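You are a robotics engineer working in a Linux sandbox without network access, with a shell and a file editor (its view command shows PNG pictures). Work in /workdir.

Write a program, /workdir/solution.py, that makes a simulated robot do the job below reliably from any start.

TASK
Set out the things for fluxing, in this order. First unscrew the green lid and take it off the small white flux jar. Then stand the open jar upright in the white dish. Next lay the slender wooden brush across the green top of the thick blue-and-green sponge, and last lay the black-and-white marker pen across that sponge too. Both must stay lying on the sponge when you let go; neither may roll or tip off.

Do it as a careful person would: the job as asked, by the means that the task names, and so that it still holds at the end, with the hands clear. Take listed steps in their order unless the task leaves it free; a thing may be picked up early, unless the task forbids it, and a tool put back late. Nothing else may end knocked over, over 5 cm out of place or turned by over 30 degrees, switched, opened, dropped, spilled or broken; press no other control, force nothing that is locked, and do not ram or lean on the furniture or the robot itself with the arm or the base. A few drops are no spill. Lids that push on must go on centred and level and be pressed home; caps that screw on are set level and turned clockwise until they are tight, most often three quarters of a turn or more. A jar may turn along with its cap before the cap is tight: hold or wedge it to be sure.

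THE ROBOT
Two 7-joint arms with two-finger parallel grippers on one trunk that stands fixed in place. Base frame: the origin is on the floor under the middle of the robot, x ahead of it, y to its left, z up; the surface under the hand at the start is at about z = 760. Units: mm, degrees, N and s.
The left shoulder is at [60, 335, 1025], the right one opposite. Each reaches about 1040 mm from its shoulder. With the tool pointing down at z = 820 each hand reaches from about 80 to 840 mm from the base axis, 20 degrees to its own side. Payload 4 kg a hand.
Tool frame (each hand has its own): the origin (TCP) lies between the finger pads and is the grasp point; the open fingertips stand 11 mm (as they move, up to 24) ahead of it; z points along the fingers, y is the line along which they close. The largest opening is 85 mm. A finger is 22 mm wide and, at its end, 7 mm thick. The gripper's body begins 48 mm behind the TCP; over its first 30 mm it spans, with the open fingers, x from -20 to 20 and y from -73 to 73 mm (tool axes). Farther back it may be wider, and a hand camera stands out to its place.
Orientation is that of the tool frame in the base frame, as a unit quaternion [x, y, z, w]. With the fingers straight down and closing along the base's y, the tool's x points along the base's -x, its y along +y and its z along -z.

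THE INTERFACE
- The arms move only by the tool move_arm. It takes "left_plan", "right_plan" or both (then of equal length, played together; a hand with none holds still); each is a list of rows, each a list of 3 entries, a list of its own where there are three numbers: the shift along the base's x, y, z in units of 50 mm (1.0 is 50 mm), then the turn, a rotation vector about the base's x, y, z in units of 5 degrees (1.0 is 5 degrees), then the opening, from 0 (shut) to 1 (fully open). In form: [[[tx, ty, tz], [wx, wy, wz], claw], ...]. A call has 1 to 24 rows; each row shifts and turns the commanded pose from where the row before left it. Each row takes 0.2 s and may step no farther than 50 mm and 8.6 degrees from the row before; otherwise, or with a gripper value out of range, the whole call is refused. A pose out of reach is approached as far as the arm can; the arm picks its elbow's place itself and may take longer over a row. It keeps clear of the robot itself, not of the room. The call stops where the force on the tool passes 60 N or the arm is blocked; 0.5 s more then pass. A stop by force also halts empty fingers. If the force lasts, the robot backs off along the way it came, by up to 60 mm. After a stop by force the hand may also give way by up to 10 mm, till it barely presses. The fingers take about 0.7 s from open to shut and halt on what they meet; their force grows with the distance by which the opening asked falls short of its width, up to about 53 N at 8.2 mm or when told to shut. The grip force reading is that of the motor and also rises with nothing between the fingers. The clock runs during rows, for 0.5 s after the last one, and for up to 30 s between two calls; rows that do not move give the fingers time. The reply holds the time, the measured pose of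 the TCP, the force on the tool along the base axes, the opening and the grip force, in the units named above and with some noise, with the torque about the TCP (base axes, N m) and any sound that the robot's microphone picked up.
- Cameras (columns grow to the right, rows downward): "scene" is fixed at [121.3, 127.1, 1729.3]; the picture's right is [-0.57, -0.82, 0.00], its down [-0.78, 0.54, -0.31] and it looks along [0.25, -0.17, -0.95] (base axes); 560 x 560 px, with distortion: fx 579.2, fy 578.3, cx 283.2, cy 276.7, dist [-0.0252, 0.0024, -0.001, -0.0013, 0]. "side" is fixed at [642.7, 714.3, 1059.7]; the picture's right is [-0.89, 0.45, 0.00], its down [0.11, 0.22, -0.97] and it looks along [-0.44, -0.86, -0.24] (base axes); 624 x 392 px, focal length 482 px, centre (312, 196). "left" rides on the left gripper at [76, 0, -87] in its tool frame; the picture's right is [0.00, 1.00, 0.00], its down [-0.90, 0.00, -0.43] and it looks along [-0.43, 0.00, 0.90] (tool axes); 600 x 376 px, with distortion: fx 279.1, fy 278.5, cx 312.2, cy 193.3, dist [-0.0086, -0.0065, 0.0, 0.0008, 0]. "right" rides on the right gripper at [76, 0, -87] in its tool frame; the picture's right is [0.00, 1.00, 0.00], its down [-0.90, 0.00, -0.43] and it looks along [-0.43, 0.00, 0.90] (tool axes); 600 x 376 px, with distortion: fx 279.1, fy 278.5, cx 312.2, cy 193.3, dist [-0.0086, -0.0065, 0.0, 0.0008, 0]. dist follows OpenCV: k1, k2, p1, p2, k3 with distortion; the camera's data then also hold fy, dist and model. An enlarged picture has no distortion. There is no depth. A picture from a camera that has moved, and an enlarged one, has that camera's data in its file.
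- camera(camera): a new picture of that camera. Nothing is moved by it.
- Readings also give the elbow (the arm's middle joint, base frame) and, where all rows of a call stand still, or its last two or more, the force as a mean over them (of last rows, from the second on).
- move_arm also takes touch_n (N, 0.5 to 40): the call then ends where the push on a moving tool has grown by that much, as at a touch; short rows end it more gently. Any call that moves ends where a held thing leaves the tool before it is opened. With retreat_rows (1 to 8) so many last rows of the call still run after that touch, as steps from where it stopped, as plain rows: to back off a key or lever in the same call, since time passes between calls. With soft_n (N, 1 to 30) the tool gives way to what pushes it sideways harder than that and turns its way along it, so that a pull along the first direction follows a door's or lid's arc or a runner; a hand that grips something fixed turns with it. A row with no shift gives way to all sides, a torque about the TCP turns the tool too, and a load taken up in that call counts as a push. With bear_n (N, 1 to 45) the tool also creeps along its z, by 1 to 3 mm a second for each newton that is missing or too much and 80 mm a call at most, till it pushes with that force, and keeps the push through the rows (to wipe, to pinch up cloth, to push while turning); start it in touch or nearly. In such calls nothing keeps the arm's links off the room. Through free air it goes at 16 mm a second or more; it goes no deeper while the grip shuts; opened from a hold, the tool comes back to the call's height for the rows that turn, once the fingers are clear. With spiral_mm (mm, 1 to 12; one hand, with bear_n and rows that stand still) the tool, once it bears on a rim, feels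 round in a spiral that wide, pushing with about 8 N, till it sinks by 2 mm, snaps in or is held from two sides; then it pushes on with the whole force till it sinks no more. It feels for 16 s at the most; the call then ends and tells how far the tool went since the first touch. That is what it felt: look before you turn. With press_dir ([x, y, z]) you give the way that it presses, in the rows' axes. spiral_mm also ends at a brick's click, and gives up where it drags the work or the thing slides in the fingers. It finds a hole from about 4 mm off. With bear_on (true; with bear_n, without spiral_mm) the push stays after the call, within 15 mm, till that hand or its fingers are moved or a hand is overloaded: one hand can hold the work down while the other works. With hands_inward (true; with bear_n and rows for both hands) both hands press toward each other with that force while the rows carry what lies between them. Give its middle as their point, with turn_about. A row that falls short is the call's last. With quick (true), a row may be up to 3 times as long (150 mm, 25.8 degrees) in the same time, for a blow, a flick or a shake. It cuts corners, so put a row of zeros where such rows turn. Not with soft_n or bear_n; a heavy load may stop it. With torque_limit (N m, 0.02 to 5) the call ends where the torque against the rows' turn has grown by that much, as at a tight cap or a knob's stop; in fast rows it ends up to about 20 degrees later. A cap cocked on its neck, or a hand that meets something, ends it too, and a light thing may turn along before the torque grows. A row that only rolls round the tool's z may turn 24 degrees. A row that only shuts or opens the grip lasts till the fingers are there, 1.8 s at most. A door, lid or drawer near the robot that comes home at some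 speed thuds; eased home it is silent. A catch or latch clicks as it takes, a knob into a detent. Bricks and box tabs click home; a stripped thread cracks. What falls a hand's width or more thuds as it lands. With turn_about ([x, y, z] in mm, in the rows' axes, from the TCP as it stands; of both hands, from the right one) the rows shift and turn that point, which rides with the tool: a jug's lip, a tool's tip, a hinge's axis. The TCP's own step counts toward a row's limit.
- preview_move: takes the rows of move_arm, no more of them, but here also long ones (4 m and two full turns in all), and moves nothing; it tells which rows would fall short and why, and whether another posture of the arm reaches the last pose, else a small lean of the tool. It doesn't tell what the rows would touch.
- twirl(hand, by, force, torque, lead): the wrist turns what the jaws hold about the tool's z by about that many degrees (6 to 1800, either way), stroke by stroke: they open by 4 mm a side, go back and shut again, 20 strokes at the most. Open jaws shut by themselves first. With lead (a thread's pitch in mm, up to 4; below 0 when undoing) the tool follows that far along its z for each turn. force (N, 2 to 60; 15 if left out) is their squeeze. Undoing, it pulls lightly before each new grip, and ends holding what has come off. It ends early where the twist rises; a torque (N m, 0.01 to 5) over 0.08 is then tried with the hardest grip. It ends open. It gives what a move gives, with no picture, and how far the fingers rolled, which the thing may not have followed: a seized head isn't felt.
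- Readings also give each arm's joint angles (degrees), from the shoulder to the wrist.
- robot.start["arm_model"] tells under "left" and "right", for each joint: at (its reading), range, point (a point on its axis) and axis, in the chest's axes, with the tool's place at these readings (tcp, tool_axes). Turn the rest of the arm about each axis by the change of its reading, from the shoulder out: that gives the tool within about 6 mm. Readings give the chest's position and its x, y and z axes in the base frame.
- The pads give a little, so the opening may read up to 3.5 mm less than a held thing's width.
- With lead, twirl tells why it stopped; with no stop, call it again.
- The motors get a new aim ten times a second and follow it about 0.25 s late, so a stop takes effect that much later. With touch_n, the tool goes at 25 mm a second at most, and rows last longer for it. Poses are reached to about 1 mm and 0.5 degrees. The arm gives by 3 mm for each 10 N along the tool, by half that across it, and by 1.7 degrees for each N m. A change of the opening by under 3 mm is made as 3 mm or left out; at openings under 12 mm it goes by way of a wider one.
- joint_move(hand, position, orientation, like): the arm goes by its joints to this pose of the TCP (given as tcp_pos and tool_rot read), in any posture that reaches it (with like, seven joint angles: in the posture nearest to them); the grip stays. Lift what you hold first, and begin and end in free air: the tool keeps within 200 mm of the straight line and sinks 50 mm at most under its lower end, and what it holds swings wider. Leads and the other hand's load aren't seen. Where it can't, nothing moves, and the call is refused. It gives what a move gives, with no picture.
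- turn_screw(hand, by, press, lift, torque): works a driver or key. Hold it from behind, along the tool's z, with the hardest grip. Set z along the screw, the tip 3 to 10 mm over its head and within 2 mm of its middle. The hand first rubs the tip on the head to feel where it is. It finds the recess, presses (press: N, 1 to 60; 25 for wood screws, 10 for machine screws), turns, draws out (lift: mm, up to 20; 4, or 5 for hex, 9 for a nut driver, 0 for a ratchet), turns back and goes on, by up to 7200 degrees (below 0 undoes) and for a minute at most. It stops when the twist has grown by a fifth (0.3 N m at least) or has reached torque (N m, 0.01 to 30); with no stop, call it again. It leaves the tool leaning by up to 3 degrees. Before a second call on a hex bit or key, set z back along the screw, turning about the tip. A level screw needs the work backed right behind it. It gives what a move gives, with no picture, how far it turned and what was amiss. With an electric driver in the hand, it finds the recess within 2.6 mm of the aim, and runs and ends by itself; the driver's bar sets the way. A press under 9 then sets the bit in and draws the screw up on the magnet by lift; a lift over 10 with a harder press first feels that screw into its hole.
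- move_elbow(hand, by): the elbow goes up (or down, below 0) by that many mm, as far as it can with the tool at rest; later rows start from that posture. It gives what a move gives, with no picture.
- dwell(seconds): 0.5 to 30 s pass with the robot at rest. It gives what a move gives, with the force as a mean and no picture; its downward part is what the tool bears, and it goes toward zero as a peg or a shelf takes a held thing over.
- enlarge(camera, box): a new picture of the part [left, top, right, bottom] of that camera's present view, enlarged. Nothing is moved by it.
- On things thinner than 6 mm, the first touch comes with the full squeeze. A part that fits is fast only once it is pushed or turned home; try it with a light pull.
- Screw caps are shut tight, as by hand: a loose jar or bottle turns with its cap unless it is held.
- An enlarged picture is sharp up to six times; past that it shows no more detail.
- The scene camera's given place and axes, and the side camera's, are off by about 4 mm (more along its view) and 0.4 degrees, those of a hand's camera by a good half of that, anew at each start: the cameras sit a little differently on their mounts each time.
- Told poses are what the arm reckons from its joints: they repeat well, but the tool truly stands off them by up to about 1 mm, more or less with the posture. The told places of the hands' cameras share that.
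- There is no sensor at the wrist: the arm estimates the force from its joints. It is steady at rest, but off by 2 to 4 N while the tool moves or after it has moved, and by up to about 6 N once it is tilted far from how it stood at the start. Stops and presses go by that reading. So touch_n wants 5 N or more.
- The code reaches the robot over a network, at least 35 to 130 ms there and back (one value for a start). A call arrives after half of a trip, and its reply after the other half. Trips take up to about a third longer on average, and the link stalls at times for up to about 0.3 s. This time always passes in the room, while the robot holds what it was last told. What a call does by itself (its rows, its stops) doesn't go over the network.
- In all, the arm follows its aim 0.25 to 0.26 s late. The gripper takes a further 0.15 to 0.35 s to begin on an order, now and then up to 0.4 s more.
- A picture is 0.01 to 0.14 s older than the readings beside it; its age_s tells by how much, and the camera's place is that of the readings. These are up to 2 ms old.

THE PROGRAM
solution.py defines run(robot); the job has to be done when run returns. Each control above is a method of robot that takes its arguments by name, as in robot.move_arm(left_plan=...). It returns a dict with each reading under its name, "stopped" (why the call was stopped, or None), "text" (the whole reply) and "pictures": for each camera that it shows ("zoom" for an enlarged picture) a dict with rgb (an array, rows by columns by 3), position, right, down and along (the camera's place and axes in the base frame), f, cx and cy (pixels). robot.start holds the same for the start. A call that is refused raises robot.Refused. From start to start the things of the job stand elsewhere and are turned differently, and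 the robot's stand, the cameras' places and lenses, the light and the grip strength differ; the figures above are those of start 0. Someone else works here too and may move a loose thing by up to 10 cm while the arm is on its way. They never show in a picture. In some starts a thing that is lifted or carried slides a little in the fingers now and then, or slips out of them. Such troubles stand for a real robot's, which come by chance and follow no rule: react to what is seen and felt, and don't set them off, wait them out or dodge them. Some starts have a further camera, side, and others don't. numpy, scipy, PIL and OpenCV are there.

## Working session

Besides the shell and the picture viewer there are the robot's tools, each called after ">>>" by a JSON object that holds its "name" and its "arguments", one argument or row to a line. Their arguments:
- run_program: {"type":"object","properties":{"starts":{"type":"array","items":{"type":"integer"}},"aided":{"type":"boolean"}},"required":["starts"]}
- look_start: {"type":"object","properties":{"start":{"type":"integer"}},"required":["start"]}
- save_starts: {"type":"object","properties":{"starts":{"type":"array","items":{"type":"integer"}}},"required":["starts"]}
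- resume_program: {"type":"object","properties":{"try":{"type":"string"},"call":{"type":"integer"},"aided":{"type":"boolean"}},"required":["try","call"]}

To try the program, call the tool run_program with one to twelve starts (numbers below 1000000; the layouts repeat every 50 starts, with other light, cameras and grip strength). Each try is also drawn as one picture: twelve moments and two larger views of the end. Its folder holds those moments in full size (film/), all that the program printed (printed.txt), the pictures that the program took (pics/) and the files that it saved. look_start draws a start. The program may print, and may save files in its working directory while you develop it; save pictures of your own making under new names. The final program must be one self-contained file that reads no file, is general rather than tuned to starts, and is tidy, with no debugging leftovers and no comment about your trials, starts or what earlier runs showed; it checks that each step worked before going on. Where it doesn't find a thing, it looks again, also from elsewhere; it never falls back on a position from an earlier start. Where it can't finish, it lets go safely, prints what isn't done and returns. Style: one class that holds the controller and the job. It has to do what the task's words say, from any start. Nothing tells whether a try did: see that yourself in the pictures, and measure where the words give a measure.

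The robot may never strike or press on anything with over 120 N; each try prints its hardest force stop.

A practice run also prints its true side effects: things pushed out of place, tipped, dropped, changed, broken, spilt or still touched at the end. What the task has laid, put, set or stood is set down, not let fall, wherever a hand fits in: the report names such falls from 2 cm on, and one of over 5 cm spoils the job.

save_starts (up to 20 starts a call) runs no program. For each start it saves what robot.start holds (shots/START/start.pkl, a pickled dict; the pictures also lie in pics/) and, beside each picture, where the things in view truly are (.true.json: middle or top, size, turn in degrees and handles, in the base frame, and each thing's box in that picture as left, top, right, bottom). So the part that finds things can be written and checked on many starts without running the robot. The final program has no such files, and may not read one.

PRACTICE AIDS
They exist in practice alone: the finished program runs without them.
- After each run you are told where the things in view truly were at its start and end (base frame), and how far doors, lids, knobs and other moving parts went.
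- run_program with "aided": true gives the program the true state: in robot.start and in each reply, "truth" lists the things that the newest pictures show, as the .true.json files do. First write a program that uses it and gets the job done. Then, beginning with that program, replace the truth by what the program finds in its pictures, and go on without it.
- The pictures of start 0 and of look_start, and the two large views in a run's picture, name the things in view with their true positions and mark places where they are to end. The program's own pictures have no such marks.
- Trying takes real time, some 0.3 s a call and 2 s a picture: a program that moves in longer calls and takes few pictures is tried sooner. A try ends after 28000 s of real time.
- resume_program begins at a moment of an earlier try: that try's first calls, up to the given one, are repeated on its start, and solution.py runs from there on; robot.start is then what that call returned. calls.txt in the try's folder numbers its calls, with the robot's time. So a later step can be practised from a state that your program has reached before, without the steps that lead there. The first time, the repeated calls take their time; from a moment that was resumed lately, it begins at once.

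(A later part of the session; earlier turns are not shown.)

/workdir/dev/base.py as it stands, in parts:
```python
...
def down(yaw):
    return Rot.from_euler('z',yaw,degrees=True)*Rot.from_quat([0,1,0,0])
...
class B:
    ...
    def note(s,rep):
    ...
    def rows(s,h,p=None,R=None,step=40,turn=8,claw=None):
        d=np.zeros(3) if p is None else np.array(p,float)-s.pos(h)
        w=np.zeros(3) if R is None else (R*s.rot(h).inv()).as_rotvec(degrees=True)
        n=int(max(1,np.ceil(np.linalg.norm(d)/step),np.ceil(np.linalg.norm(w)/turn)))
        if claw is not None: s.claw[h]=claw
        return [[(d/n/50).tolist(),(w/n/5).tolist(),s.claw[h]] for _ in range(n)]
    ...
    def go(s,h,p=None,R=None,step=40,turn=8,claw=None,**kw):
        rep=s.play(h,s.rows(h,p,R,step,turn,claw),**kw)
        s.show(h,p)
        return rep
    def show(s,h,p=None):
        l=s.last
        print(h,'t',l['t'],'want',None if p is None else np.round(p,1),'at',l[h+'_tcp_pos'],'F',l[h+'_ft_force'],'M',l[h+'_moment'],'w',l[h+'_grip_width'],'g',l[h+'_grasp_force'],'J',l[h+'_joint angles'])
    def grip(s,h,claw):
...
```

View /workdir/pics/a.png

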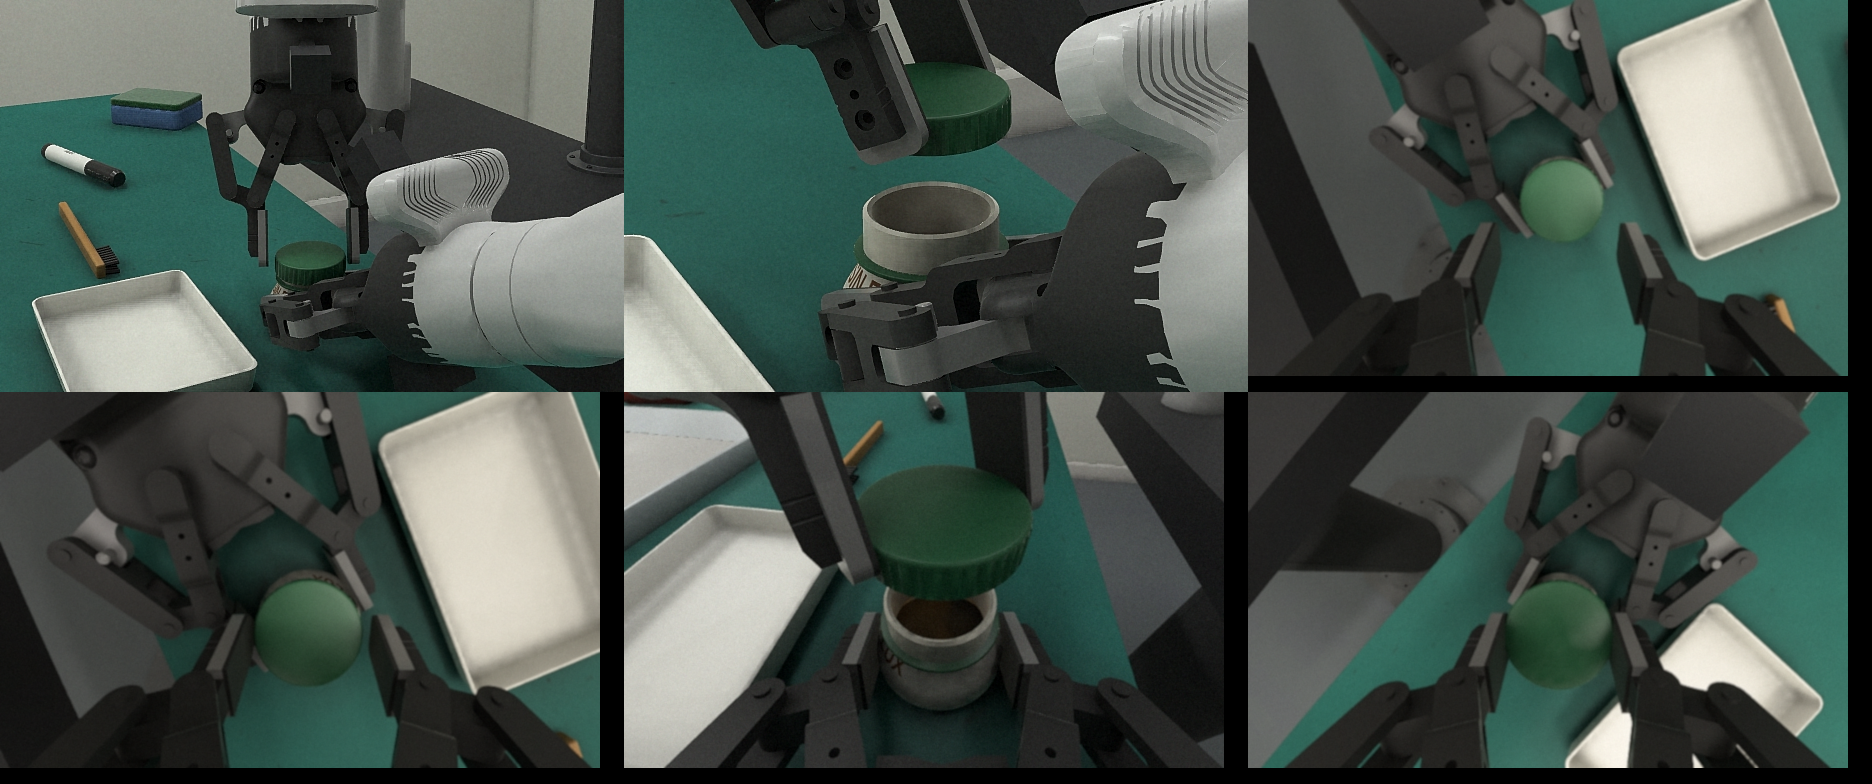

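```bash
cd /workdir && cat > dev/e5.py <<'E'
def run(robot):
    b=B(robot); data=[]
    keep=('flux jar','flux jar lid','weighing dish','flux brush','marker pen','bench sponge')
    def shot(cam,tag):
        rep=b.note(robot.camera(camera=cam))
        data.append(dict(tag=tag,cam=cam,pic=rep['pictures'][cam],truth={k:b.truth.get(k) for k in keep},seen=[t['name'] for t in rep['truth']],t=rep['t'],read={k:v for k,v in rep.items() if k.startswith(('left','right'))}))
    def both(pl,pr):
        a=b.rows('left',pl,down(0)); c=b.rows('right',pr,down(0)); n=max(len(a),len(c))
        z=[[0,0,0],[0,0,0],1]
        b.note(robot.move_arm(left_plan=a+[z]*(n-len(a)),right_plan=c+[z]*(n-len(c))))
    both([390,260,1110],[390,-290,1110])
    for c in('scene','left','right'): shot(c,'survey')
    C=lambda n:np.array(b.truth[n]['centre'])
    j=C('flux jar')
    b.go('left',[j[0],j[1],900],down(90)); shot('left','jar')
    d=j+[120,0,0]
    b.go('left',[d[0],d[1],920],down(90)); shot('left','dish')
    b.go('left',[400,450,1000],down(0))
    for n,tag in(('flux brush','brush'),('marker pen','marker'),('bench sponge','sponge')):
        t=b.truth[n]
        if tag=='sponge':
            c=np.array(t['corners'])[:,:2]; e=[c[1]-c[0],c[2]-c[1]]; e=min(e,key=np.linalg.norm); yaw=np.degrees(np.arctan2(e[1],e[0]))
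        else: yaw=t['yaw']
        yaw=(yaw+179)%180-179
        p=C(n)
        b.go('right',[p[0],p[1],900 if tag=='sponge' else 870],down(yaw),claw=36/85); shot('right',tag)
        b.go('right',[p[0],p[1],840 if tag=='sponge' else 812],down(yaw),step=20); shot('right',tag+'_low')
        b.go('right',[p[0],p[1],900])
    b.go('right',[400,-450,1000],down(-20)); shot('scene','parked')
    pickle.dump(data,open('data.pkl','wb'))
E
cat dev/base.py dev/e5.py > solution.py
```

```text
(no output)
```

>>> {"name": "run_program", "arguments": {
  "starts": [1,2,3,4,5,6,7,8,9,10,11,12],
  "aided": true
}}

```text
start 1: the program crashed; ended at 3 s after 2 calls; force stops 0; side effects: none; picture: runs/006_start1/film.png
truly, at the start (base frame, mm): flux jar middle [350.0, 250.0, 781.0], turned 90.0 degrees; white weighing dish top [470.0, 250.0, 762.0], turned 90.0 degrees; flux brush middle [459.0, 50.0, 766.0], turned 90.0 degrees; bench sponge middle [314.0, -113.0, 776.0]; marker pen middle [304.0, 42.0, 769.0], turned 103.0 degrees; inspection stamp middle [625.0, -120.0, 788.0], turned 100.0 degrees; batch card middle [710.0, -140.0, 760.0], turned 93.0 degrees; clean filter cassette middle [675.0, -250.0, 766.0], turned 90.0 degrees; potentiometer shaft middle [707.0, 380.0, 778.0], turned to 150.0 degrees (shut 0.0, open 300.0); potentiometer shaft middle [721.0, 417.0, 778.0], turned to 150.0 degrees (shut 0.0, open 300.0); potentiometer shaft middle [684.0, 325.0, 778.0], turned to 150.0 degrees (shut 0.0, open 300.0); bagged potentiometer middle [690.0, 357.0, 769.0], turned 5.0 degrees; potentiometer shaft middle [698.0, 341.0, 778.0], turned to 150.0 degrees (shut 0.0, open 300.0); bagged potentiometer middle [712.0, 398.0, 768.0], turned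 -70.0 degrees; bagged potentiometer middle [703.0, 381.0, 766.0], turned -3.0 degrees; bagged potentiometer middle [722.0, 442.0, 768.0], turned 30.0 degrees
truly, at the end (base frame, mm): flux jar middle [350.0, 250.0, 781.0], turned 90.0 degrees; white weighing dish top [470.0, 250.0, 762.0], turned 90.0 degrees; flux brush middle [459.0, 50.0, 766.0], turned 90.0 degrees; bench sponge middle [314.0, -113.0, 776.0]; marker pen middle [304.0, 42.0, 769.0], turned 103.0 degrees; flux jar lid middle [350.0, 250.0, 800.0], turned 90.0 degrees; weighing dish middle [470.0, 250.0, 770.0], turned 90.0 degrees; potentiometer shaft middle [668.0, 183.0, 780.0], turned to 150.0 degrees (shut 0.0, open 300.0); potentiometer shaft middle [672.0, 198.0, 780.0], turned to 150.0 degrees (shut 0.0, open 300.0); inspection stamp middle [625.0, -120.0, 788.0], turned 100.0 degrees; potentiometer shaft middle [683.0, 210.0, 780.0], turned to 150.0 degrees (shut 0.0, open 300.0); clean filter cassette middle [675.0, -250.0, 766.0], turned 90.0 degrees; potentiometer shaft middle [684.0, 325.0, 778.0], turned to 150.0 degrees (shut 0.0, open 300.0); wired potentiometer middle [671.0, 182.0, 769.0], turned 165.0 degrees; wired potentiometer middle [676.0, 196.0, 769.0], turned 158.0 degrees
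truly, parts that move: potentiometer shaft turns from 0 (shut) to 300 (open) degrees: 150 at the start, 150 to 150 on the way, 150 at the end; potentiometer shaft turns from 0 (shut) to 300 (open) degrees: 150 at the start, 150 to 150 on the way, 150 at the end; potentiometer shaft turns from 0 (shut) to 300 (open) degrees: 150 at the start, 150 to 150 on the way, 150 at the end; potentiometer shaft turns from 0 (shut) to 300 (open) degrees: 150 at the start, 150 to 150 on the way, 150 at the end; potentiometer shaft turns from 0 (shut) to 300 (open) degrees: 150 at the start, 150 to 150 on the way, 150 at the end; potentiometer shaft turns from 0 (shut) to 300 (open) degrees: 150 at the start, 150 to 150 on the way, 150 at the end; potentiometer shaft turns from 0 (shut) to 300 (open) degrees: 150 at the start, 150 to 150 on the way, 150 at the end
Traceback (most recent call last):
  File "solution.py", line 68, in run
    for c in('scene','left','right'): shot(c,'survey')
                                      ~~~~^^^^^^^^^^^^
  File "solution.py", line 62, in shot
    data.append(dict(tag=tag,cam=cam,pic=rep['pictures'][cam],truth={k:b.truth.get(k) for k in keep},seen=[t['name'] for t in rep['truth']],t=rep['t'],read={k:v for k,v in rep.items() if k.startswith(('left','right'))}))
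                                                                                                                                              ~~~^^^^^
KeyError: 't'

start 2: the program crashed; ended at 2 s after 2 calls; force stops 0; side effects: none; picture: runs/006_start2/film.png
truly, at the start (base frame, mm): flux jar middle [350.0, 200.0, 781.0], turned 90.0 degrees; white weighing dish top [470.0, 200.0, 762.0], turned 90.0 degrees; flux brush middle [459.0, 0.0, 766.0], turned 90.0 degrees; bench sponge middle [390.0, -418.0, 776.0]; marker pen middle [333.0, -128.0, 769.0], turned -115.0 degrees; flux jar lid middle [350.0, 200.0, 800.0], turned 90.0 degrees; weighing dish middle [470.0, 200.0, 770.0], turned 90.0 degrees; inspection stamp middle [625.0, -170.0, 788.0], turned 100.0 degrees; potentiometer shaft middle [667.0, 133.0, 780.0], turned to 150.0 degrees (shut 0.0, open 300.0); potentiometer shaft middle [672.0, 148.0, 780.0], turned to 150.0 degrees (shut 0.0, open 300.0); wired potentiometer middle [671.0, 132.0, 769.0], turned 165.0 degrees; potentiometer shaft middle [683.0, 160.0, 780.0], turned to 150.0 degrees (shut 0.0, open 300.0); wired potentiometer middle [675.0, 147.0, 769.0], turned 158.0 degrees; clean filter cassette middle [675.0, -300.0, 766.0], turned 90.0 degrees; wired potentiometer middle [686.0, 158.0, 769.0], turned 151.0 degrees; potentiometer shaft middle [698.0, 170.0, 780.0], turned to 150.0 degrees (shut 0.0, open 300.0)
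truly, at the end (base frame, mm): flux jar middle [350.0, 200.0, 781.0], turned 90.0 degrees; white weighing dish top [470.0, 200.0, 762.0], turned 90.0 degrees; flux brush middle [459.0, 0.0, 766.0], turned 90.0 degrees; bench sponge middle [390.0, -418.0, 776.0]; marker pen middle [333.0, -128.0, 769.0], turned -115.0 degrees; flux jar lid middle [350.0, 200.0, 800.0], turned 90.0 degrees; weighing dish middle [470.0, 200.0, 770.0], turned 90.0 degrees; inspection stamp middle [625.0, -170.0, 788.0], turned 100.0 degrees; clean filter cassette middle [675.0, -300.0, 766.0], turned 90.0 degrees
truly, parts that move: potentiometer shaft turns from 0 (shut) to 300 (open) degrees: 150 at the start, 150 to 150 on the way, 150 at the end; potentiometer shaft turns from 0 (shut) to 300 (open) degrees: 150 at the start, 150 to 150 on the way, 150 at the end; potentiometer shaft turns from 0 (shut) to 300 (open) degrees: 150 at the start, 150 to 150 on the way, 150 at the end; potentiometer shaft turns from 0 (shut) to 300 (open) degrees: 150 at the start, 150 to 150 on the way, 150 at the end
Traceback (most recent call last):
  File "solution.py", line 68, in run
    for c in('scene','left','right'): shot(c,'survey')
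                                      ~~~~^^^^^^^^^^^^
  File "solution.py", line 62, in shot
    data.append(dict(tag=tag,cam=cam,pic=rep['pictures'][cam],truth={k:b.truth.get(k) for k in keep},seen=[t['name'] for t in rep['truth']],t=rep['t'],read={k:v for k,v in rep.items() if k.startswith(('left','right'))}))
                                                                                                                                              ~~~^^^^^
KeyError: 't'

start 3: the program crashed; ended at 2 s after 2 calls; force stops 0; side effects: none; picture: runs/006_start3/film.png
truly, at the start (base frame, mm): flux jar middle [350.0, 150.0, 781.0], turned 90.0 degrees; white weighing dish top [470.0, 150.0, 762.0], turned 90.0 degrees; flux brush middle [459.0, -50.0, 766.0], turned 90.0 degrees; bench sponge middle [327.0, -240.0, 776.0]; marker pen middle [323.0, -96.0, 769.0], turned -81.0 degrees; inspection stamp middle [625.0, -220.0, 788.0], turned 100.0 degrees; weighing dish middle [470.0, 150.0, 770.0], turned 90.0 degrees; flux jar lid middle [350.0, 150.0, 800.0], turned 90.0 degrees; potentiometer shaft middle [684.0, 225.0, 778.0], turned to 150.0 degrees (shut 0.0, open 300.0); potentiometer shaft middle [672.0, 98.0, 780.0], turned to 150.0 degrees (shut 0.0, open 300.0); potentiometer shaft middle [698.0, 241.0, 778.0], turned to 150.0 degrees (shut 0.0, open 300.0); potentiometer shaft middle [683.0, 110.0, 780.0], turned to 150.0 degrees (shut 0.0, open 300.0); bagged potentiometer middle [688.0, 225.0, 766.0], turned 178.0 degrees; potentiometer shaft middle [667.0, 83.0, 780.0], turned to 150.0 degrees (shut 0.0, open 300.0); bagged potentiometer middle [690.0, 257.0, 769.0], turned 5.0 degrees; potentiometer shaft middle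 [698.0, 120.0, 780.0], turned to 150.0 degrees (shut 0.0, open 300.0)
truly, at the end (base frame, mm): flux jar middle [350.0, 150.0, 781.0], turned 90.0 degrees; white weighing dish top [470.0, 150.0, 762.0], turned 90.0 degrees; flux brush middle [459.0, -50.0, 766.0], turned 90.0 degrees; bench sponge middle [327.0, -240.0, 776.0]; marker pen middle [323.0, -96.0, 769.0], turned -81.0 degrees; flux jar lid middle [350.0, 150.0, 800.0], turned 90.0 degrees; weighing dish middle [470.0, 150.0, 770.0], turned 90.0 degrees; inspection stamp middle [625.0, -220.0, 788.0], turned 100.0 degrees; potentiometer shaft middle [684.0, 225.0, 778.0], turned to 150.0 degrees (shut 0.0, open 300.0)
truly, parts that move: potentiometer shaft turns from 0 (shut) to 300 (open) degrees: 150 at the start, 150 to 150 on the way, 150 at the end; potentiometer shaft turns from 0 (shut) to 300 (open) degrees: 150 at the start, 150 to 150 on the way, 150 at the end; potentiometer shaft turns from 0 (shut) to 300 (open) degrees: 150 at the start, 150 to 150 on the way, 150 at the end; potentiometer shaft turns from 0 (shut) to 300 (open) degrees: 150 at the start, 150 to 150 on the way, 150 at the end; potentiometer shaft turns from 0 (shut) to 300 (open) degrees: 150 at the start, 150 to 150 on the way, 150 at the end; potentiometer shaft turns from 0 (shut) to 300 (open) degrees: 150 at the start, 150 to 150 on the way, 150 at the end; potentiometer shaft turns from 0 (shut) to 300 (open) degrees: 150 at the start, 150 to 150 on the way, 150 at the end
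Traceback (most recent call last):
  File "solution.py", line 68, in run
    for c in('scene','left','right'): shot(c,'survey')
                                      ~~~~^^^^^^^^^^^^
  File "solution.py", line 62, in shot
    data.append(dict(tag=tag,cam=cam,pic=rep['pictures'][cam],truth={k:b.truth.get(k) for k in keep},seen=[t['name'] for t in rep['truth']],t=rep['t'],read={k:v for k,v in rep.items() if k.startswith(('left','right'))}))
                                                                                                                                              ~~~^^^^^
KeyError: 't'

start 4: the program crashed; ended at 2 s after 2 calls; force stops 0; side effects: none; picture: runs/006_start4/film.png
truly, at the start (base frame, mm): flux jar middle [450.0, 150.0, 781.0], turned 90.0 degrees; white weighing dish top [570.0, 150.0, 762.0], turned 90.0 degrees; flux brush middle [559.0, -50.0, 766.0], turned 90.0 degrees; bench sponge middle [528.0, -184.0, 776.0]; marker pen middle [415.0, -205.0, 769.0], turned -56.0 degrees; flux jar lid middle [450.0, 150.0, 800.0], turned 90.0 degrees; weighing dish middle [570.0, 150.0, 770.0], turned 90.0 degrees; inspection stamp middle [725.0, -220.0, 788.0], turned 100.0 degrees; clean filter cassette middle [775.0, -350.0, 766.0], turned 90.0 degrees; batch card middle [810.0, -240.0, 760.0], turned 93.0 degrees; potentiometer shaft middle [784.0, 225.0, 778.0], turned to 150.0 degrees (shut 0.0, open 300.0); potentiometer shaft middle [772.0, 98.0, 780.0], turned to 150.0 degrees (shut 0.0, open 300.0); bagged potentiometer middle [788.0, 225.0, 766.0], turned 178.0 degrees; potentiometer shaft middle [767.0, 83.0, 780.0], turned to 150.0 degrees (shut 0.0, open 300.0); bagged potentiometer middle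 [790.0, 257.0, 769.0], turned 5.0 degrees; potentiometer shaft middle [783.0, 110.0, 780.0], turned to 150.0 degrees (shut 0.0, open 300.0)
truly, at the end (base frame, mm): flux jar middle [450.0, 150.0, 781.0], turned 90.0 degrees; white weighing dish top [570.0, 150.0, 762.0], turned 90.0 degrees; flux brush middle [559.0, -50.0, 766.0], turned 90.0 degrees; bench sponge middle [528.0, -184.0, 776.0]; marker pen middle [415.0, -205.0, 769.0], turned -56.0 degrees; flux jar lid middle [450.0, 150.0, 800.0], turned 90.0 degrees; weighing dish middle [570.0, 150.0, 770.0], turned 90.0 degrees
truly, parts that move: potentiometer shaft turns from 0 (shut) to 300 (open) degrees: 150 at the start, 150 to 150 on the way, 150 at the end; potentiometer shaft turns from 0 (shut) to 300 (open) degrees: 150 at the start, 150 to 150 on the way, 150 at the end; potentiometer shaft turns from 0 (shut) to 300 (open) degrees: 150 at the start, 150 to 150 on the way, 150 at the end; potentiometer shaft turns from 0 (shut) to 300 (open) degrees: 150 at the start, 150 to 150 on the way, 150 at the end
Traceback (most recent call last):
  File "solution.py", line 68, in run
    for c in('scene','left','right'): shot(c,'survey')
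                                      ~~~~^^^^^^^^^^^^
  File "solution.py", line 62, in shot
    data.append(dict(tag=tag,cam=cam,pic=rep['pictures'][cam],truth={k:b.truth.get(k) for k in keep},seen=[t['name'] for t in rep['truth']],t=rep['t'],read={k:v for k,v in rep.items() if k.startswith(('left','right'))}))
                                                                                                                                              ~~~^^^^^
KeyError: 't'

start 5: the program crashed; ended at 2 s after 2 calls; force stops 0; side effects: none; picture: runs/006_start5/film.png
truly, at the start (base frame, mm): flux jar middle [400.0, 200.0, 781.0], turned 90.0 degrees; white weighing dish top [520.0, 200.0, 762.0], turned 90.0 degrees; flux brush middle [509.0, 0.0, 766.0], turned 90.0 degrees; bench sponge middle [434.0, -344.0, 776.0]; marker pen middle [334.0, 161.0, 769.0], turned -81.0 degrees; flux jar lid middle [400.0, 200.0, 800.0], turned 90.0 degrees; weighing dish middle [520.0, 200.0, 770.0], turned 90.0 degrees; inspection stamp middle [675.0, -170.0, 788.0], turned 100.0 degrees; clean filter cassette middle [725.0, -300.0, 766.0], turned 90.0 degrees; potentiometer shaft middle [722.0, 148.0, 780.0], turned to 150.0 degrees (shut 0.0, open 300.0); potentiometer shaft middle [718.0, 133.0, 780.0], turned to 150.0 degrees (shut 0.0, open 300.0); potentiometer shaft middle [734.0, 275.0, 778.0], turned to 150.0 degrees (shut 0.0, open 300.0); potentiometer shaft middle [733.0, 160.0, 780.0], turned to 150.0 degrees (shut 0.0, open 300.0); wired potentiometer middle [726.0, 146.0, 769.0], turned 158.0 degrees; batch card middle [760.0, -190.0, 760.0], turned 93.0 degrees; wired potentiometer middle [721.0, 132.0, 769.0], turned 165.0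 degrees
truly, at the end (base frame, mm): flux jar middle [400.0, 200.0, 781.0], turned 90.0 degrees; white weighing dish top [520.0, 200.0, 762.0], turned 90.0 degrees; flux brush middle [509.0, 0.0, 766.0], turned 90.0 degrees; bench sponge middle [434.0, -344.0, 776.0]; marker pen middle [334.0, 161.0, 769.0], turned -81.0 degrees; flux jar lid middle [400.0, 200.0, 800.0], turned 90.0 degrees; weighing dish middle [520.0, 200.0, 770.0], turned 90.0 degrees
truly, parts that move: potentiometer shaft turns from 0 (shut) to 300 (open) degrees: 150 at the start, 150 to 150 on the way, 150 at the end; potentiometer shaft turns from 0 (shut) to 300 (open) degrees: 150 at the start, 150 to 150 on the way, 150 at the end; potentiometer shaft turns from 0 (shut) to 300 (open) degrees: 150 at the start, 150 to 150 on the way, 150 at the end; potentiometer shaft turns from 0 (shut) to 300 (open) degrees: 150 at the start, 150 to 150 on the way, 150 at the end
Traceback (most recent call last):
  File "solution.py", line 68, in run
    for c in('scene','left','right'): shot(c,'survey')
                                      ~~~~^^^^^^^^^^^^
  File "solution.py", line 62, in shot
    data.append(dict(tag=tag,cam=cam,pic=rep['pictures'][cam],truth={k:b.truth.get(k) for k in keep},seen=[t['name'] for t in rep['truth']],t=rep['t'],read={k:v for k,v in rep.items() if k.startswith(('left','right'))}))
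                                                                                                                                              ~~~^^^^^
KeyError: 't'

start 6: the program crashed; ended at 2 s after 2 calls; force stops 0; side effects: none; picture: runs/006_start6/film.png
truly, at the start (base frame, mm): flux jar middle [450.0, 250.0, 781.0], turned 90.0 degrees; white weighing dish top [570.0, 250.0, 762.0], turned 90.0 degrees; flux brush middle [559.0, 50.0, 766.0], turned 90.0 degrees; bench sponge middle [396.0, -198.0, 776.0]; marker pen middle [421.0, -20.0, 769.0], turned -9.0 degrees; flux jar lid middle [450.0, 250.0, 800.0], turned 90.0 degrees; weighing dish middle [570.0, 250.0, 770.0], turned 90.0 degrees; inspection stamp middle [725.0, -120.0, 788.0], turned 100.0 degrees; potentiometer shaft middle [767.0, 183.0, 780.0], turned to 150.0 degrees (shut 0.0, open 300.0); potentiometer shaft middle [772.0, 198.0, 780.0], turned to 150.0 degrees (shut 0.0, open 300.0); potentiometer shaft middle [783.0, 210.0, 780.0], turned to 150.0 degrees (shut 0.0, open 300.0); wired potentiometer middle [771.0, 182.0, 769.0], turned 165.0 degrees; wired potentiometer middle [775.0, 197.0, 769.0], turned 158.0 degrees; clean filter cassette middle [775.0, -250.0, 766.0], turned 90.0 degrees; wired potentiometer middle [786.0, 208.0, 769.0], turned 151.0 degrees; potentiometer shaft middle [798.0, 220.0, 780.0], turned to 150.0 degrees (shut 0.0, open 300.0)
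truly, at the end (base frame, mm): flux jar middle [450.0, 250.0, 781.0], turned 90.0 degrees; white weighing dish top [570.0, 250.0, 762.0], turned 90.0 degrees; flux brush middle [559.0, 50.0, 766.0], turned 90.0 degrees; bench sponge middle [396.0, -198.0, 776.0]; marker pen middle [421.0, -20.0, 769.0], turned -9.0 degrees; flux jar lid middle [450.0, 250.0, 800.0], turned 90.0 degrees; weighing dish middle [570.0, 250.0, 770.0], turned 90.0 degrees
truly, parts that move: potentiometer shaft turns from 0 (shut) to 300 (open) degrees: 150 at the start, 150 to 150 on the way, 150 at the end; potentiometer shaft turns from 0 (shut) to 300 (open) degrees: 150 at the start, 150 to 150 on the way, 150 at the end; potentiometer shaft turns from 0 (shut) to 300 (open) degrees: 150 at the start, 150 to 150 on the way, 150 at the end; potentiometer shaft turns from 0 (shut) to 300 (open) degrees: 150 at the start, 150 to 150 on the way, 150 at the end
Traceback (most recent call last):
  File "solution.py", line 68, in run
    for c in('scene','left','right'): shot(c,'survey')
                                      ~~~~^^^^^^^^^^^^
  File "solution.py", line 62, in shot
    data.append(dict(tag=tag,cam=cam,pic=rep['pictures'][cam],truth={k:b.truth.get(k) for k in keep},seen=[t['name'] for t in rep['truth']],t=rep['t'],read={k:v for k,v in rep.items() if k.startswith(('left','right'))}))
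                                                                                                                                              ~~~^^^^^
KeyError: 't'

start 7: the program crashed; ended at 2 s after 2 calls; force stops 0; side effects: none; picture: runs/006_start7/film.png
truly, at the start (base frame, mm): flux jar middle [450.0, 200.0, 781.0], turned 90.0 degrees; white weighing dish top [570.0, 200.0, 762.0], turned 90.0 degrees; flux brush middle [559.0, 0.0, 766.0], turned 90.0 degrees; bench sponge middle [467.0, -143.0, 776.0]; marker pen middle [565.0, -219.0, 769.0], turned 74.0 degrees; flux jar lid middle [450.0, 200.0, 800.0], turned 90.0 degrees; inspection stamp middle [725.0, -170.0, 788.0], turned 100.0 degrees; weighing dish middle [570.0, 200.0, 770.0], turned 90.0 degrees; clean filter cassette middle [775.0, -300.0, 766.0], turned 90.0 degrees; batch card middle [810.0, -190.0, 760.0], turned 93.0 degrees; potentiometer shaft middle [772.0, 148.0, 780.0], turned to 150.0 degrees (shut 0.0, open 300.0); potentiometer shaft middle [784.0, 275.0, 778.0], turned to 150.0 degrees (shut 0.0, open 300.0); potentiometer shaft middle [767.0, 133.0, 780.0], turned to 150.0 degrees (shut 0.0, open 300.0); potentiometer shaft middle [783.0, 160.0, 780.0], turned to 150.0 degrees (shut 0.0, open 300.0); wired potentiometer middle [775.0, 147.0, 769.0], turned 158.0 degrees; bagged potentiometer middle [788.0, 275.0, 766.0], turned 178.0 degrees
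truly, at the end (base frame, mm): flux jar middle [450.0, 200.0, 781.0], turned 90.0 degrees; white weighing dish top [570.0, 200.0, 762.0], turned 90.0 degrees; flux brush middle [559.0, 0.0, 766.0], turned 90.0 degrees; bench sponge middle [467.0, -143.0, 776.0]; marker pen middle [565.0, -219.0, 769.0], turned 74.0 degrees; flux jar lid middle [450.0, 200.0, 800.0], turned 90.0 degrees; weighing dish middle [570.0, 200.0, 770.0], turned 90.0 degrees
truly, parts that move: potentiometer shaft turns from 0 (shut) to 300 (open) degrees: 150 at the start, 150 to 150 on the way, 150 at the end; potentiometer shaft turns from 0 (shut) to 300 (open) degrees: 150 at the start, 150 to 150 on the way, 150 at the end; potentiometer shaft turns from 0 (shut) to 300 (open) degrees: 150 at the start, 150 to 150 on the way, 150 at the end; potentiometer shaft turns from 0 (shut) to 300 (open) degrees: 150 at the start, 150 to 150 on the way, 150 at the end
Traceback (most recent call last):
  File "solution.py", line 68, in run
    for c in('scene','left','right'): shot(c,'survey')
                                      ~~~~^^^^^^^^^^^^
  File "solution.py", line 62, in shot
    data.append(dict(tag=tag,cam=cam,pic=rep['pictures'][cam],truth={k:b.truth.get(k) for k in keep},seen=[t['name'] for t in rep['truth']],t=rep['t'],read={k:v for k,v in rep.items() if k.startswith(('left','right'))}))
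                                                                                                                                              ~~~^^^^^
KeyError: 't'

start 8: the program crashed; ended at 2 s after 2 calls; force stops 0; side effects: none; picture: runs/006_start8/film.png
truly, at the start (base frame, mm): flux jar middle [400.0, 150.0, 781.0], turned 90.0 degrees; white weighing dish top [520.0, 150.0, 762.0], turned 90.0 degrees; flux brush middle [509.0, -50.0, 766.0], turned 90.0 degrees; bench sponge middle [404.0, -446.0, 776.0]; marker pen middle [357.0, -213.0, 769.0], turned -55.0 degrees; flux jar lid middle [400.0, 150.0, 800.0], turned 90.0 degrees; weighing dish middle [520.0, 150.0, 770.0], turned 90.0 degrees; inspection stamp middle [675.0, -220.0, 788.0], turned 100.0 degrees; potentiometer shaft middle [717.0, 83.0, 780.0], turned to 150.0 degrees (shut 0.0, open 300.0); potentiometer shaft middle [722.0, 98.0, 780.0], turned to 150.0 degrees (shut 0.0, open 300.0); potentiometer shaft middle [733.0, 110.0, 780.0], turned to 150.0 degrees (shut 0.0, open 300.0); wired potentiometer middle [721.0, 82.0, 769.0], turned 165.0 degrees; wired potentiometer middle [726.0, 97.0, 769.0], turned 158.0 degrees; clean filter cassette middle [725.0, -350.0, 766.0], turned 90.0 degrees; wired potentiometer middle [736.0, 108.0, 769.0], turned 151.0 degrees; potentiometer shaft middle [748.0, 120.0, 780.0], turned to 150.0 degrees (shut 0.0, open 300.0)
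truly, at the end (base frame, mm): flux jar middle [400.0, 150.0, 781.0], turned 90.0 degrees; white weighing dish top [520.0, 150.0, 762.0], turned 90.0 degrees; flux brush middle [509.0, -50.0, 766.0], turned 90.0 degrees; bench sponge middle [404.0, -446.0, 776.0]; marker pen middle [357.0, -213.0, 769.0], turned -55.0 degrees; flux jar lid middle [400.0, 150.0, 800.0], turned 90.0 degrees; weighing dish middle [520.0, 150.0, 770.0], turned 90.0 degrees; inspection stamp middle [675.0, -220.0, 788.0], turned 100.0 degrees
truly, parts that move: potentiometer shaft turns from 0 (shut) to 300 (open) degrees: 150 at the start, 150 to 150 on the way, 150 at the end; potentiometer shaft turns from 0 (shut) to 300 (open) degrees: 150 at the start, 150 to 150 on the way, 150 at the end; potentiometer shaft turns from 0 (shut) to 300 (open) degrees: 150 at the start, 150 to 150 on the way, 150 at the end; potentiometer shaft turns from 0 (shut) to 300 (open) degrees: 150 at the start, 150 to 150 on the way, 150 at the end
Traceback (most recent call last):
  File "solution.py", line 68, in run
    for c in('scene','left','right'): shot(c,'survey')
                                      ~~~~^^^^^^^^^^^^
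  File "solution.py", line 62, in shot
    data.append(dict(tag=tag,cam=cam,pic=rep['pictures'][cam],truth={k:b.truth.get(k) for k in keep},seen=[t['name'] for t in rep['truth']],t=rep['t'],read={k:v for k,v in rep.items() if k.startswith(('left','right'))}))
                                                                                                                                              ~~~^^^^^
KeyError: 't'

start 9: the program crashed; ended at 2 s after 2 calls; force stops 0; side effects: none; picture: runs/006_start9/film.png
truly, at the start (base frame, mm): flux jar middle [400.0, 250.0, 781.0], turned 90.0 degrees; white weighing dish top [520.0, 250.0, 762.0], turned 90.0 degrees; flux brush middle [509.0, 50.0, 766.0], turned 90.0 degrees; bench sponge middle [502.0, -283.0, 776.0]; marker pen middle [359.0, 6.0, 769.0], turned 21.0 degrees; weighing dish middle [520.0, 250.0, 770.0], turned 90.0 degrees; flux jar lid middle [400.0, 250.0, 800.0], turned 90.0 degrees; potentiometer shaft middle [734.0, 325.0, 778.0], turned to 150.0 degrees (shut 0.0, open 300.0); potentiometer shaft middle [748.0, 341.0, 778.0], turned to 150.0 degrees (shut 0.0, open 300.0); bagged potentiometer middle [738.0, 325.0, 766.0], turned 178.0 degrees; bagged potentiometer middle [740.0, 357.0, 769.0], turned 5.0 degrees; potentiometer shaft middle [722.0, 198.0, 780.0], turned to 150.0 degrees (shut 0.0, open 300.0); potentiometer shaft middle [733.0, 210.0, 780.0], turned to 150.0 degrees (shut 0.0, open 300.0); potentiometer shaft middle [718.0, 183.0, 780.0], turned to 150.0 degrees (shut 0.0, open 300.0); bagged potentiometer middle [751.0, 342.0, 766.0], turned -161.0 degrees; potentiometer shaft middle [757.0, 380.0, 778.0], turned to 150.0 degrees (shut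 0.0, open 300.0)
truly, at the end (base frame, mm): flux jar middle [400.0, 250.0, 781.0], turned 90.0 degrees; white weighing dish top [520.0, 250.0, 762.0], turned 90.0 degrees; flux brush middle [509.0, 50.0, 766.0], turned 90.0 degrees; bench sponge middle [502.0, -283.0, 776.0]; marker pen middle [359.0, 6.0, 769.0], turned 21.0 degrees; flux jar lid middle [400.0, 250.0, 800.0], turned 90.0 degrees; weighing dish middle [520.0, 250.0, 770.0], turned 90.0 degrees
truly, parts that move: potentiometer shaft turns from 0 (shut) to 300 (open) degrees: 150 at the start, 150 to 150 on the way, 150 at the end; potentiometer shaft turns from 0 (shut) to 300 (open) degrees: 150 at the start, 150 to 150 on the way, 150 at the end; potentiometer shaft turns from 0 (shut) to 300 (open) degrees: 150 at the start, 150 to 150 on the way, 150 at the end; potentiometer shaft turns from 0 (shut) to 300 (open) degrees: 150 at the start, 150 to 150 on the way, 150 at the end; potentiometer shaft turns from 0 (shut) to 300 (open) degrees: 150 at the start, 150 to 150 on the way, 150 at the end; potentiometer shaft turns from 0 (shut) to 300 (open) degrees: 150 at the start, 150 to 150 on the way, 150 at the end
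Traceback (most recent call last):
  File "solution.py", line 68, in run
    for c in('scene','left','right'): shot(c,'survey')
                                      ~~~~^^^^^^^^^^^^
  File "solution.py", line 62, in shot
    data.append(dict(tag=tag,cam=cam,pic=rep['pictures'][cam],truth={k:b.truth.get(k) for k in keep},seen=[t['name'] for t in rep['truth']],t=rep['t'],read={k:v for k,v in rep.items() if k.startswith(('left','right'))}))
                                                                                                                                              ~~~^^^^^
KeyError: 't'

start 10: the program crashed; ended at 2 s after 2 calls; force stops 0; side effects: none; picture: runs/006_start10/film.png
truly, at the start (base frame, mm): flux jar middle [350.0, 150.0, 781.0], turned 90.0 degrees; white weighing dish top [470.0, 150.0, 762.0], turned 90.0 degrees; flux brush middle [459.0, -50.0, 766.0], turned 90.0 degrees; bench sponge middle [370.0, -25.0, 776.0]; marker pen middle [322.0, -215.0, 769.0], turned -170.0 degrees; inspection stamp middle [625.0, -220.0, 788.0], turned 100.0 degrees; flux jar lid middle [350.0, 150.0, 800.0], turned 90.0 degrees; weighing dish middle [470.0, 150.0, 770.0], turned 90.0 degrees; batch card middle [710.0, -240.0, 760.0], turned 93.0 degrees; clean filter cassette middle [675.0, -350.0, 766.0], turned 90.0 degrees; potentiometer shaft middle [684.0, 225.0, 778.0], turned to 150.0 degrees (shut 0.0, open 300.0); potentiometer shaft middle [698.0, 241.0, 778.0], turned to 150.0 degrees (shut 0.0, open 300.0); bagged potentiometer middle [690.0, 257.0, 769.0], turned 5.0 degrees; potentiometer shaft middle [707.0, 280.0, 778.0], turned to 150.0 degrees (shut 0.0, open 300.0); bagged potentiometer middle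 [688.0, 225.0, 766.0], turned 178.0 degrees; bagged potentiometer middle [701.0, 242.0, 766.0], turned -161.0 degrees
truly, at the end (base frame, mm): flux jar middle [350.0, 150.0, 781.0], turned 90.0 degrees; white weighing dish top [470.0, 150.0, 762.0], turned 90.0 degrees; flux brush middle [459.0, -50.0, 766.0], turned 90.0 degrees; bench sponge middle [370.0, -25.0, 776.0]; marker pen middle [322.0, -215.0, 769.0], turned -170.0 degrees; flux jar lid middle [350.0, 150.0, 800.0], turned 90.0 degrees; weighing dish middle [470.0, 150.0, 770.0], turned 90.0 degrees; inspection stamp middle [625.0, -220.0, 788.0], turned 100.0 degrees
truly, parts that move: potentiometer shaft turns from 0 (shut) to 300 (open) degrees: 150 at the start, 150 to 150 on the way, 150 at the end; potentiometer shaft turns from 0 (shut) to 300 (open) degrees: 150 at the start, 150 to 150 on the way, 150 at the end; potentiometer shaft turns from 0 (shut) to 300 (open) degrees: 150 at the start, 150 to 150 on the way, 150 at the end; potentiometer shaft turns from 0 (shut) to 300 (open) degrees: 150 at the start, 150 to 150 on the way, 150 at the end
Traceback (most recent call last):
  File "solution.py", line 68, in run
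    for c in('scene','left','right'): shot(c,'survey')
                                      ~~~~^^^^^^^^^^^^
  File "solution.py", line 62, in shot
    data.append(dict(tag=tag,cam=cam,pic=rep['pictures'][cam],truth={k:b.truth.get(k) for k in keep},seen=[t['name'] for t in rep['truth']],t=rep['t'],read={k:v for k,v in rep.items() if k.startswith(('left','right'))}))
                                                                                                                                              ~~~^^^^^
KeyError: 't'

start 11: the program crashed; ended at 2 s after 2 calls; force stops 0; side effects: none; picture: runs/006_start11/film.png
truly, at the start (base frame, mm): flux jar middle [450.0, 150.0, 781.0], turned 90.0 degrees; white weighing dish top [570.0, 150.0, 762.0], turned 90.0 degrees; flux brush middle [559.0, -50.0, 766.0], turned 90.0 degrees; bench sponge middle [618.0, -316.0, 776.0]; marker pen middle [485.0, -98.0, 769.0], turned 81.0 degrees; flux jar lid middle [450.0, 150.0, 800.0], turned 90.0 degrees; weighing dish middle [570.0, 150.0, 770.0], turned 90.0 degrees; inspection stamp middle [725.0, -220.0, 788.0], turned 100.0 degrees; potentiometer shaft middle [772.0, 98.0, 780.0], turned to 150.0 degrees (shut 0.0, open 300.0); potentiometer shaft middle [767.0, 83.0, 780.0], turned to 150.0 degrees (shut 0.0, open 300.0); potentiometer shaft middle [783.0, 110.0, 780.0], turned to 150.0 degrees (shut 0.0, open 300.0); potentiometer shaft middle [784.0, 225.0, 778.0], turned to 150.0 degrees (shut 0.0, open 300.0); wired potentiometer middle [776.0, 97.0, 769.0], turned 158.0 degrees; wired potentiometer middle [771.0, 82.0, 769.0], turned 165.0 degrees; potentiometer shaft middle [798.0, 120.0, 780.0], turned to 150.0 degrees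 (shut 0.0, open 300.0); wired potentiometer middle [786.0, 108.0, 769.0], turned 151.0 degrees
truly, at the end (base frame, mm): flux jar middle [450.0, 150.0, 781.0], turned 90.0 degrees; white weighing dish top [570.0, 150.0, 762.0], turned 90.0 degrees; flux brush middle [559.0, -50.0, 766.0], turned 90.0 degrees; bench sponge middle [618.0, -316.0, 776.0]; marker pen middle [485.0, -98.0, 769.0], turned 81.0 degrees; flux jar lid middle [450.0, 150.0, 800.0], turned 90.0 degrees; weighing dish middle [570.0, 150.0, 770.0], turned 90.0 degrees
truly, parts that move: potentiometer shaft turns from 0 (shut) to 300 (open) degrees: 150 at the start, 150 to 150 on the way, 150 at the end; potentiometer shaft turns from 0 (shut) to 300 (open) degrees: 150 at the start, 150 to 150 on the way, 150 at the end; potentiometer shaft turns from 0 (shut) to 300 (open) degrees: 150 at the start, 150 to 150 on the way, 150 at the end; potentiometer shaft turns from 0 (shut) to 300 (open) degrees: 150 at the start, 150 to 150 on the way, 150 at the end; potentiometer shaft turns from 0 (shut) to 300 (open) degrees: 150 at the start, 150 to 150 on the way, 150 at the end
Traceback (most recent call last):
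  File "solution.py", line 68, in run
    for c in('scene','left','right'): shot(c,'survey')
                                      ~~~~^^^^^^^^^^^^
  File "solution.py", line 62, in shot
    data.append(dict(tag=tag,cam=cam,pic=rep['pictures'][cam],truth={k:b.truth.get(k) for k in keep},seen=[t['name'] for t in rep['truth']],t=rep['t'],read={k:v for k,v in rep.items() if k.startswith(('left','right'))}))
                                                                                                                                              ~~~^^^^^
KeyError: 't'

start 12: the program crashed; ended at 2 s after 2 calls; force stops 0; side effects: none; picture: runs/006_start12/film.png
truly, at the start (base frame, mm): flux jar middle [350.0, 250.0, 781.0], turned 90.0 degrees; white weighing dish top [470.0, 250.0, 762.0], turned 90.0 degrees; flux brush middle [459.0, 50.0, 766.0], turned 90.0 degrees; bench sponge middle [353.0, -356.0, 776.0]; marker pen middle [322.0, -56.0, 769.0], turned -26.0 degrees; inspection stamp middle [625.0, -120.0, 788.0], turned 100.0 degrees; clean filter cassette middle [675.0, -250.0, 766.0], turned 90.0 degrees; flux jar lid middle [350.0, 250.0, 800.0], turned 90.0 degrees; weighing dish middle [470.0, 250.0, 770.0], turned 90.0 degrees; batch card middle [710.0, -140.0, 760.0], turned 93.0 degrees; potentiometer shaft middle [667.0, 183.0, 780.0], turned to 150.0 degrees (shut 0.0, open 300.0); potentiometer shaft middle [672.0, 198.0, 780.0], turned to 150.0 degrees (shut 0.0, open 300.0); potentiometer shaft middle [683.0, 210.0, 780.0], turned to 150.0 degrees (shut 0.0, open 300.0); ink pad middle [710.0, -385.0, 765.0], turned -180.0 degrees; wired potentiometer middle [671.0, 182.0, 769.0], turned 165.0 degrees;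 wired potentiometer middle [675.0, 197.0, 769.0], turned 158.0 degrees
truly, at the end (base frame, mm): flux jar middle [350.0, 250.0, 781.0], turned 90.0 degrees; white weighing dish top [470.0, 250.0, 762.0], turned 90.0 degrees; flux brush middle [459.0, 50.0, 766.0], turned 90.0 degrees; bench sponge middle [353.0, -356.0, 776.0]; marker pen middle [322.0, -56.0, 769.0], turned -26.0 degrees; flux jar lid middle [350.0, 250.0, 800.0], turned 90.0 degrees; weighing dish middle [470.0, 250.0, 770.0], turned 90.0 degrees; potentiometer shaft middle [667.0, 183.0, 780.0], turned to 150.0 degrees (shut 0.0, open 300.0); potentiometer shaft middle [672.0, 198.0, 780.0], turned to 150.0 degrees (shut 0.0, open 300.0); inspection stamp middle [625.0, -120.0, 788.0], turned 100.0 degrees; potentiometer shaft middle [684.0, 325.0, 778.0], turned to 150.0 degrees (shut 0.0, open 300.0); wired potentiometer middle [671.0, 182.0, 769.0], turned 165.0 degrees; wired potentiometer middle [675.0, 197.0, 769.0], turned 158.0 degrees; clean filter cassette middle [675.0, -250.0, 766.0], turned 90.0 degrees
truly, parts that move: potentiometer shaft turns from 0 (shut) to 300 (open) degrees: 150 at the start, 150 to 150 on the way, 150 at the end; potentiometer shaft turns from 0 (shut) to 300 (open) degrees: 150 at the start, 150 to 150 on the way, 150 at the end; potentiometer shaft turns from 0 (shut) to 300 (open) degrees: 150 at the start, 150 to 150 on the way, 150 at the end; potentiometer shaft turns from 0 (shut) to 300 (open) degrees: 150 at the start, 150 to 150 on the way, 150 at the end
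Traceback (most recent call last):
  File "solution.py", line 68, in run
    for c in('scene','left','right'): shot(c,'survey')
                                      ~~~~^^^^^^^^^^^^
  File "solution.py", line 62, in shot
    data.append(dict(tag=tag,cam=cam,pic=rep['pictures'][cam],truth={k:b.truth.get(k) for k in keep},seen=[t['name'] for t in rep['truth']],t=rep['t'],read={k:v for k,v in rep.items() if k.startswith(('left','right'))}))
                                                                                                                                              ~~~^^^^^
KeyError: 't'
```

```bash
cd /workdir && sed -i "s/t=rep\['t'\],read={k:v for k,v in rep.items()/t=b.last['t'],read={k:v for k,v in b.last.items()/" dev/e5.py && sed -i "s/^        print(h,'t',l\['t'\]/        if not QUIET: print(h,'t',l['t']/" dev/base.py && (echo "QUIET=True"; cat dev/base.py dev/e5.py) > solution.py; rm -rf runs/006_*
```

```text
(no output)
```

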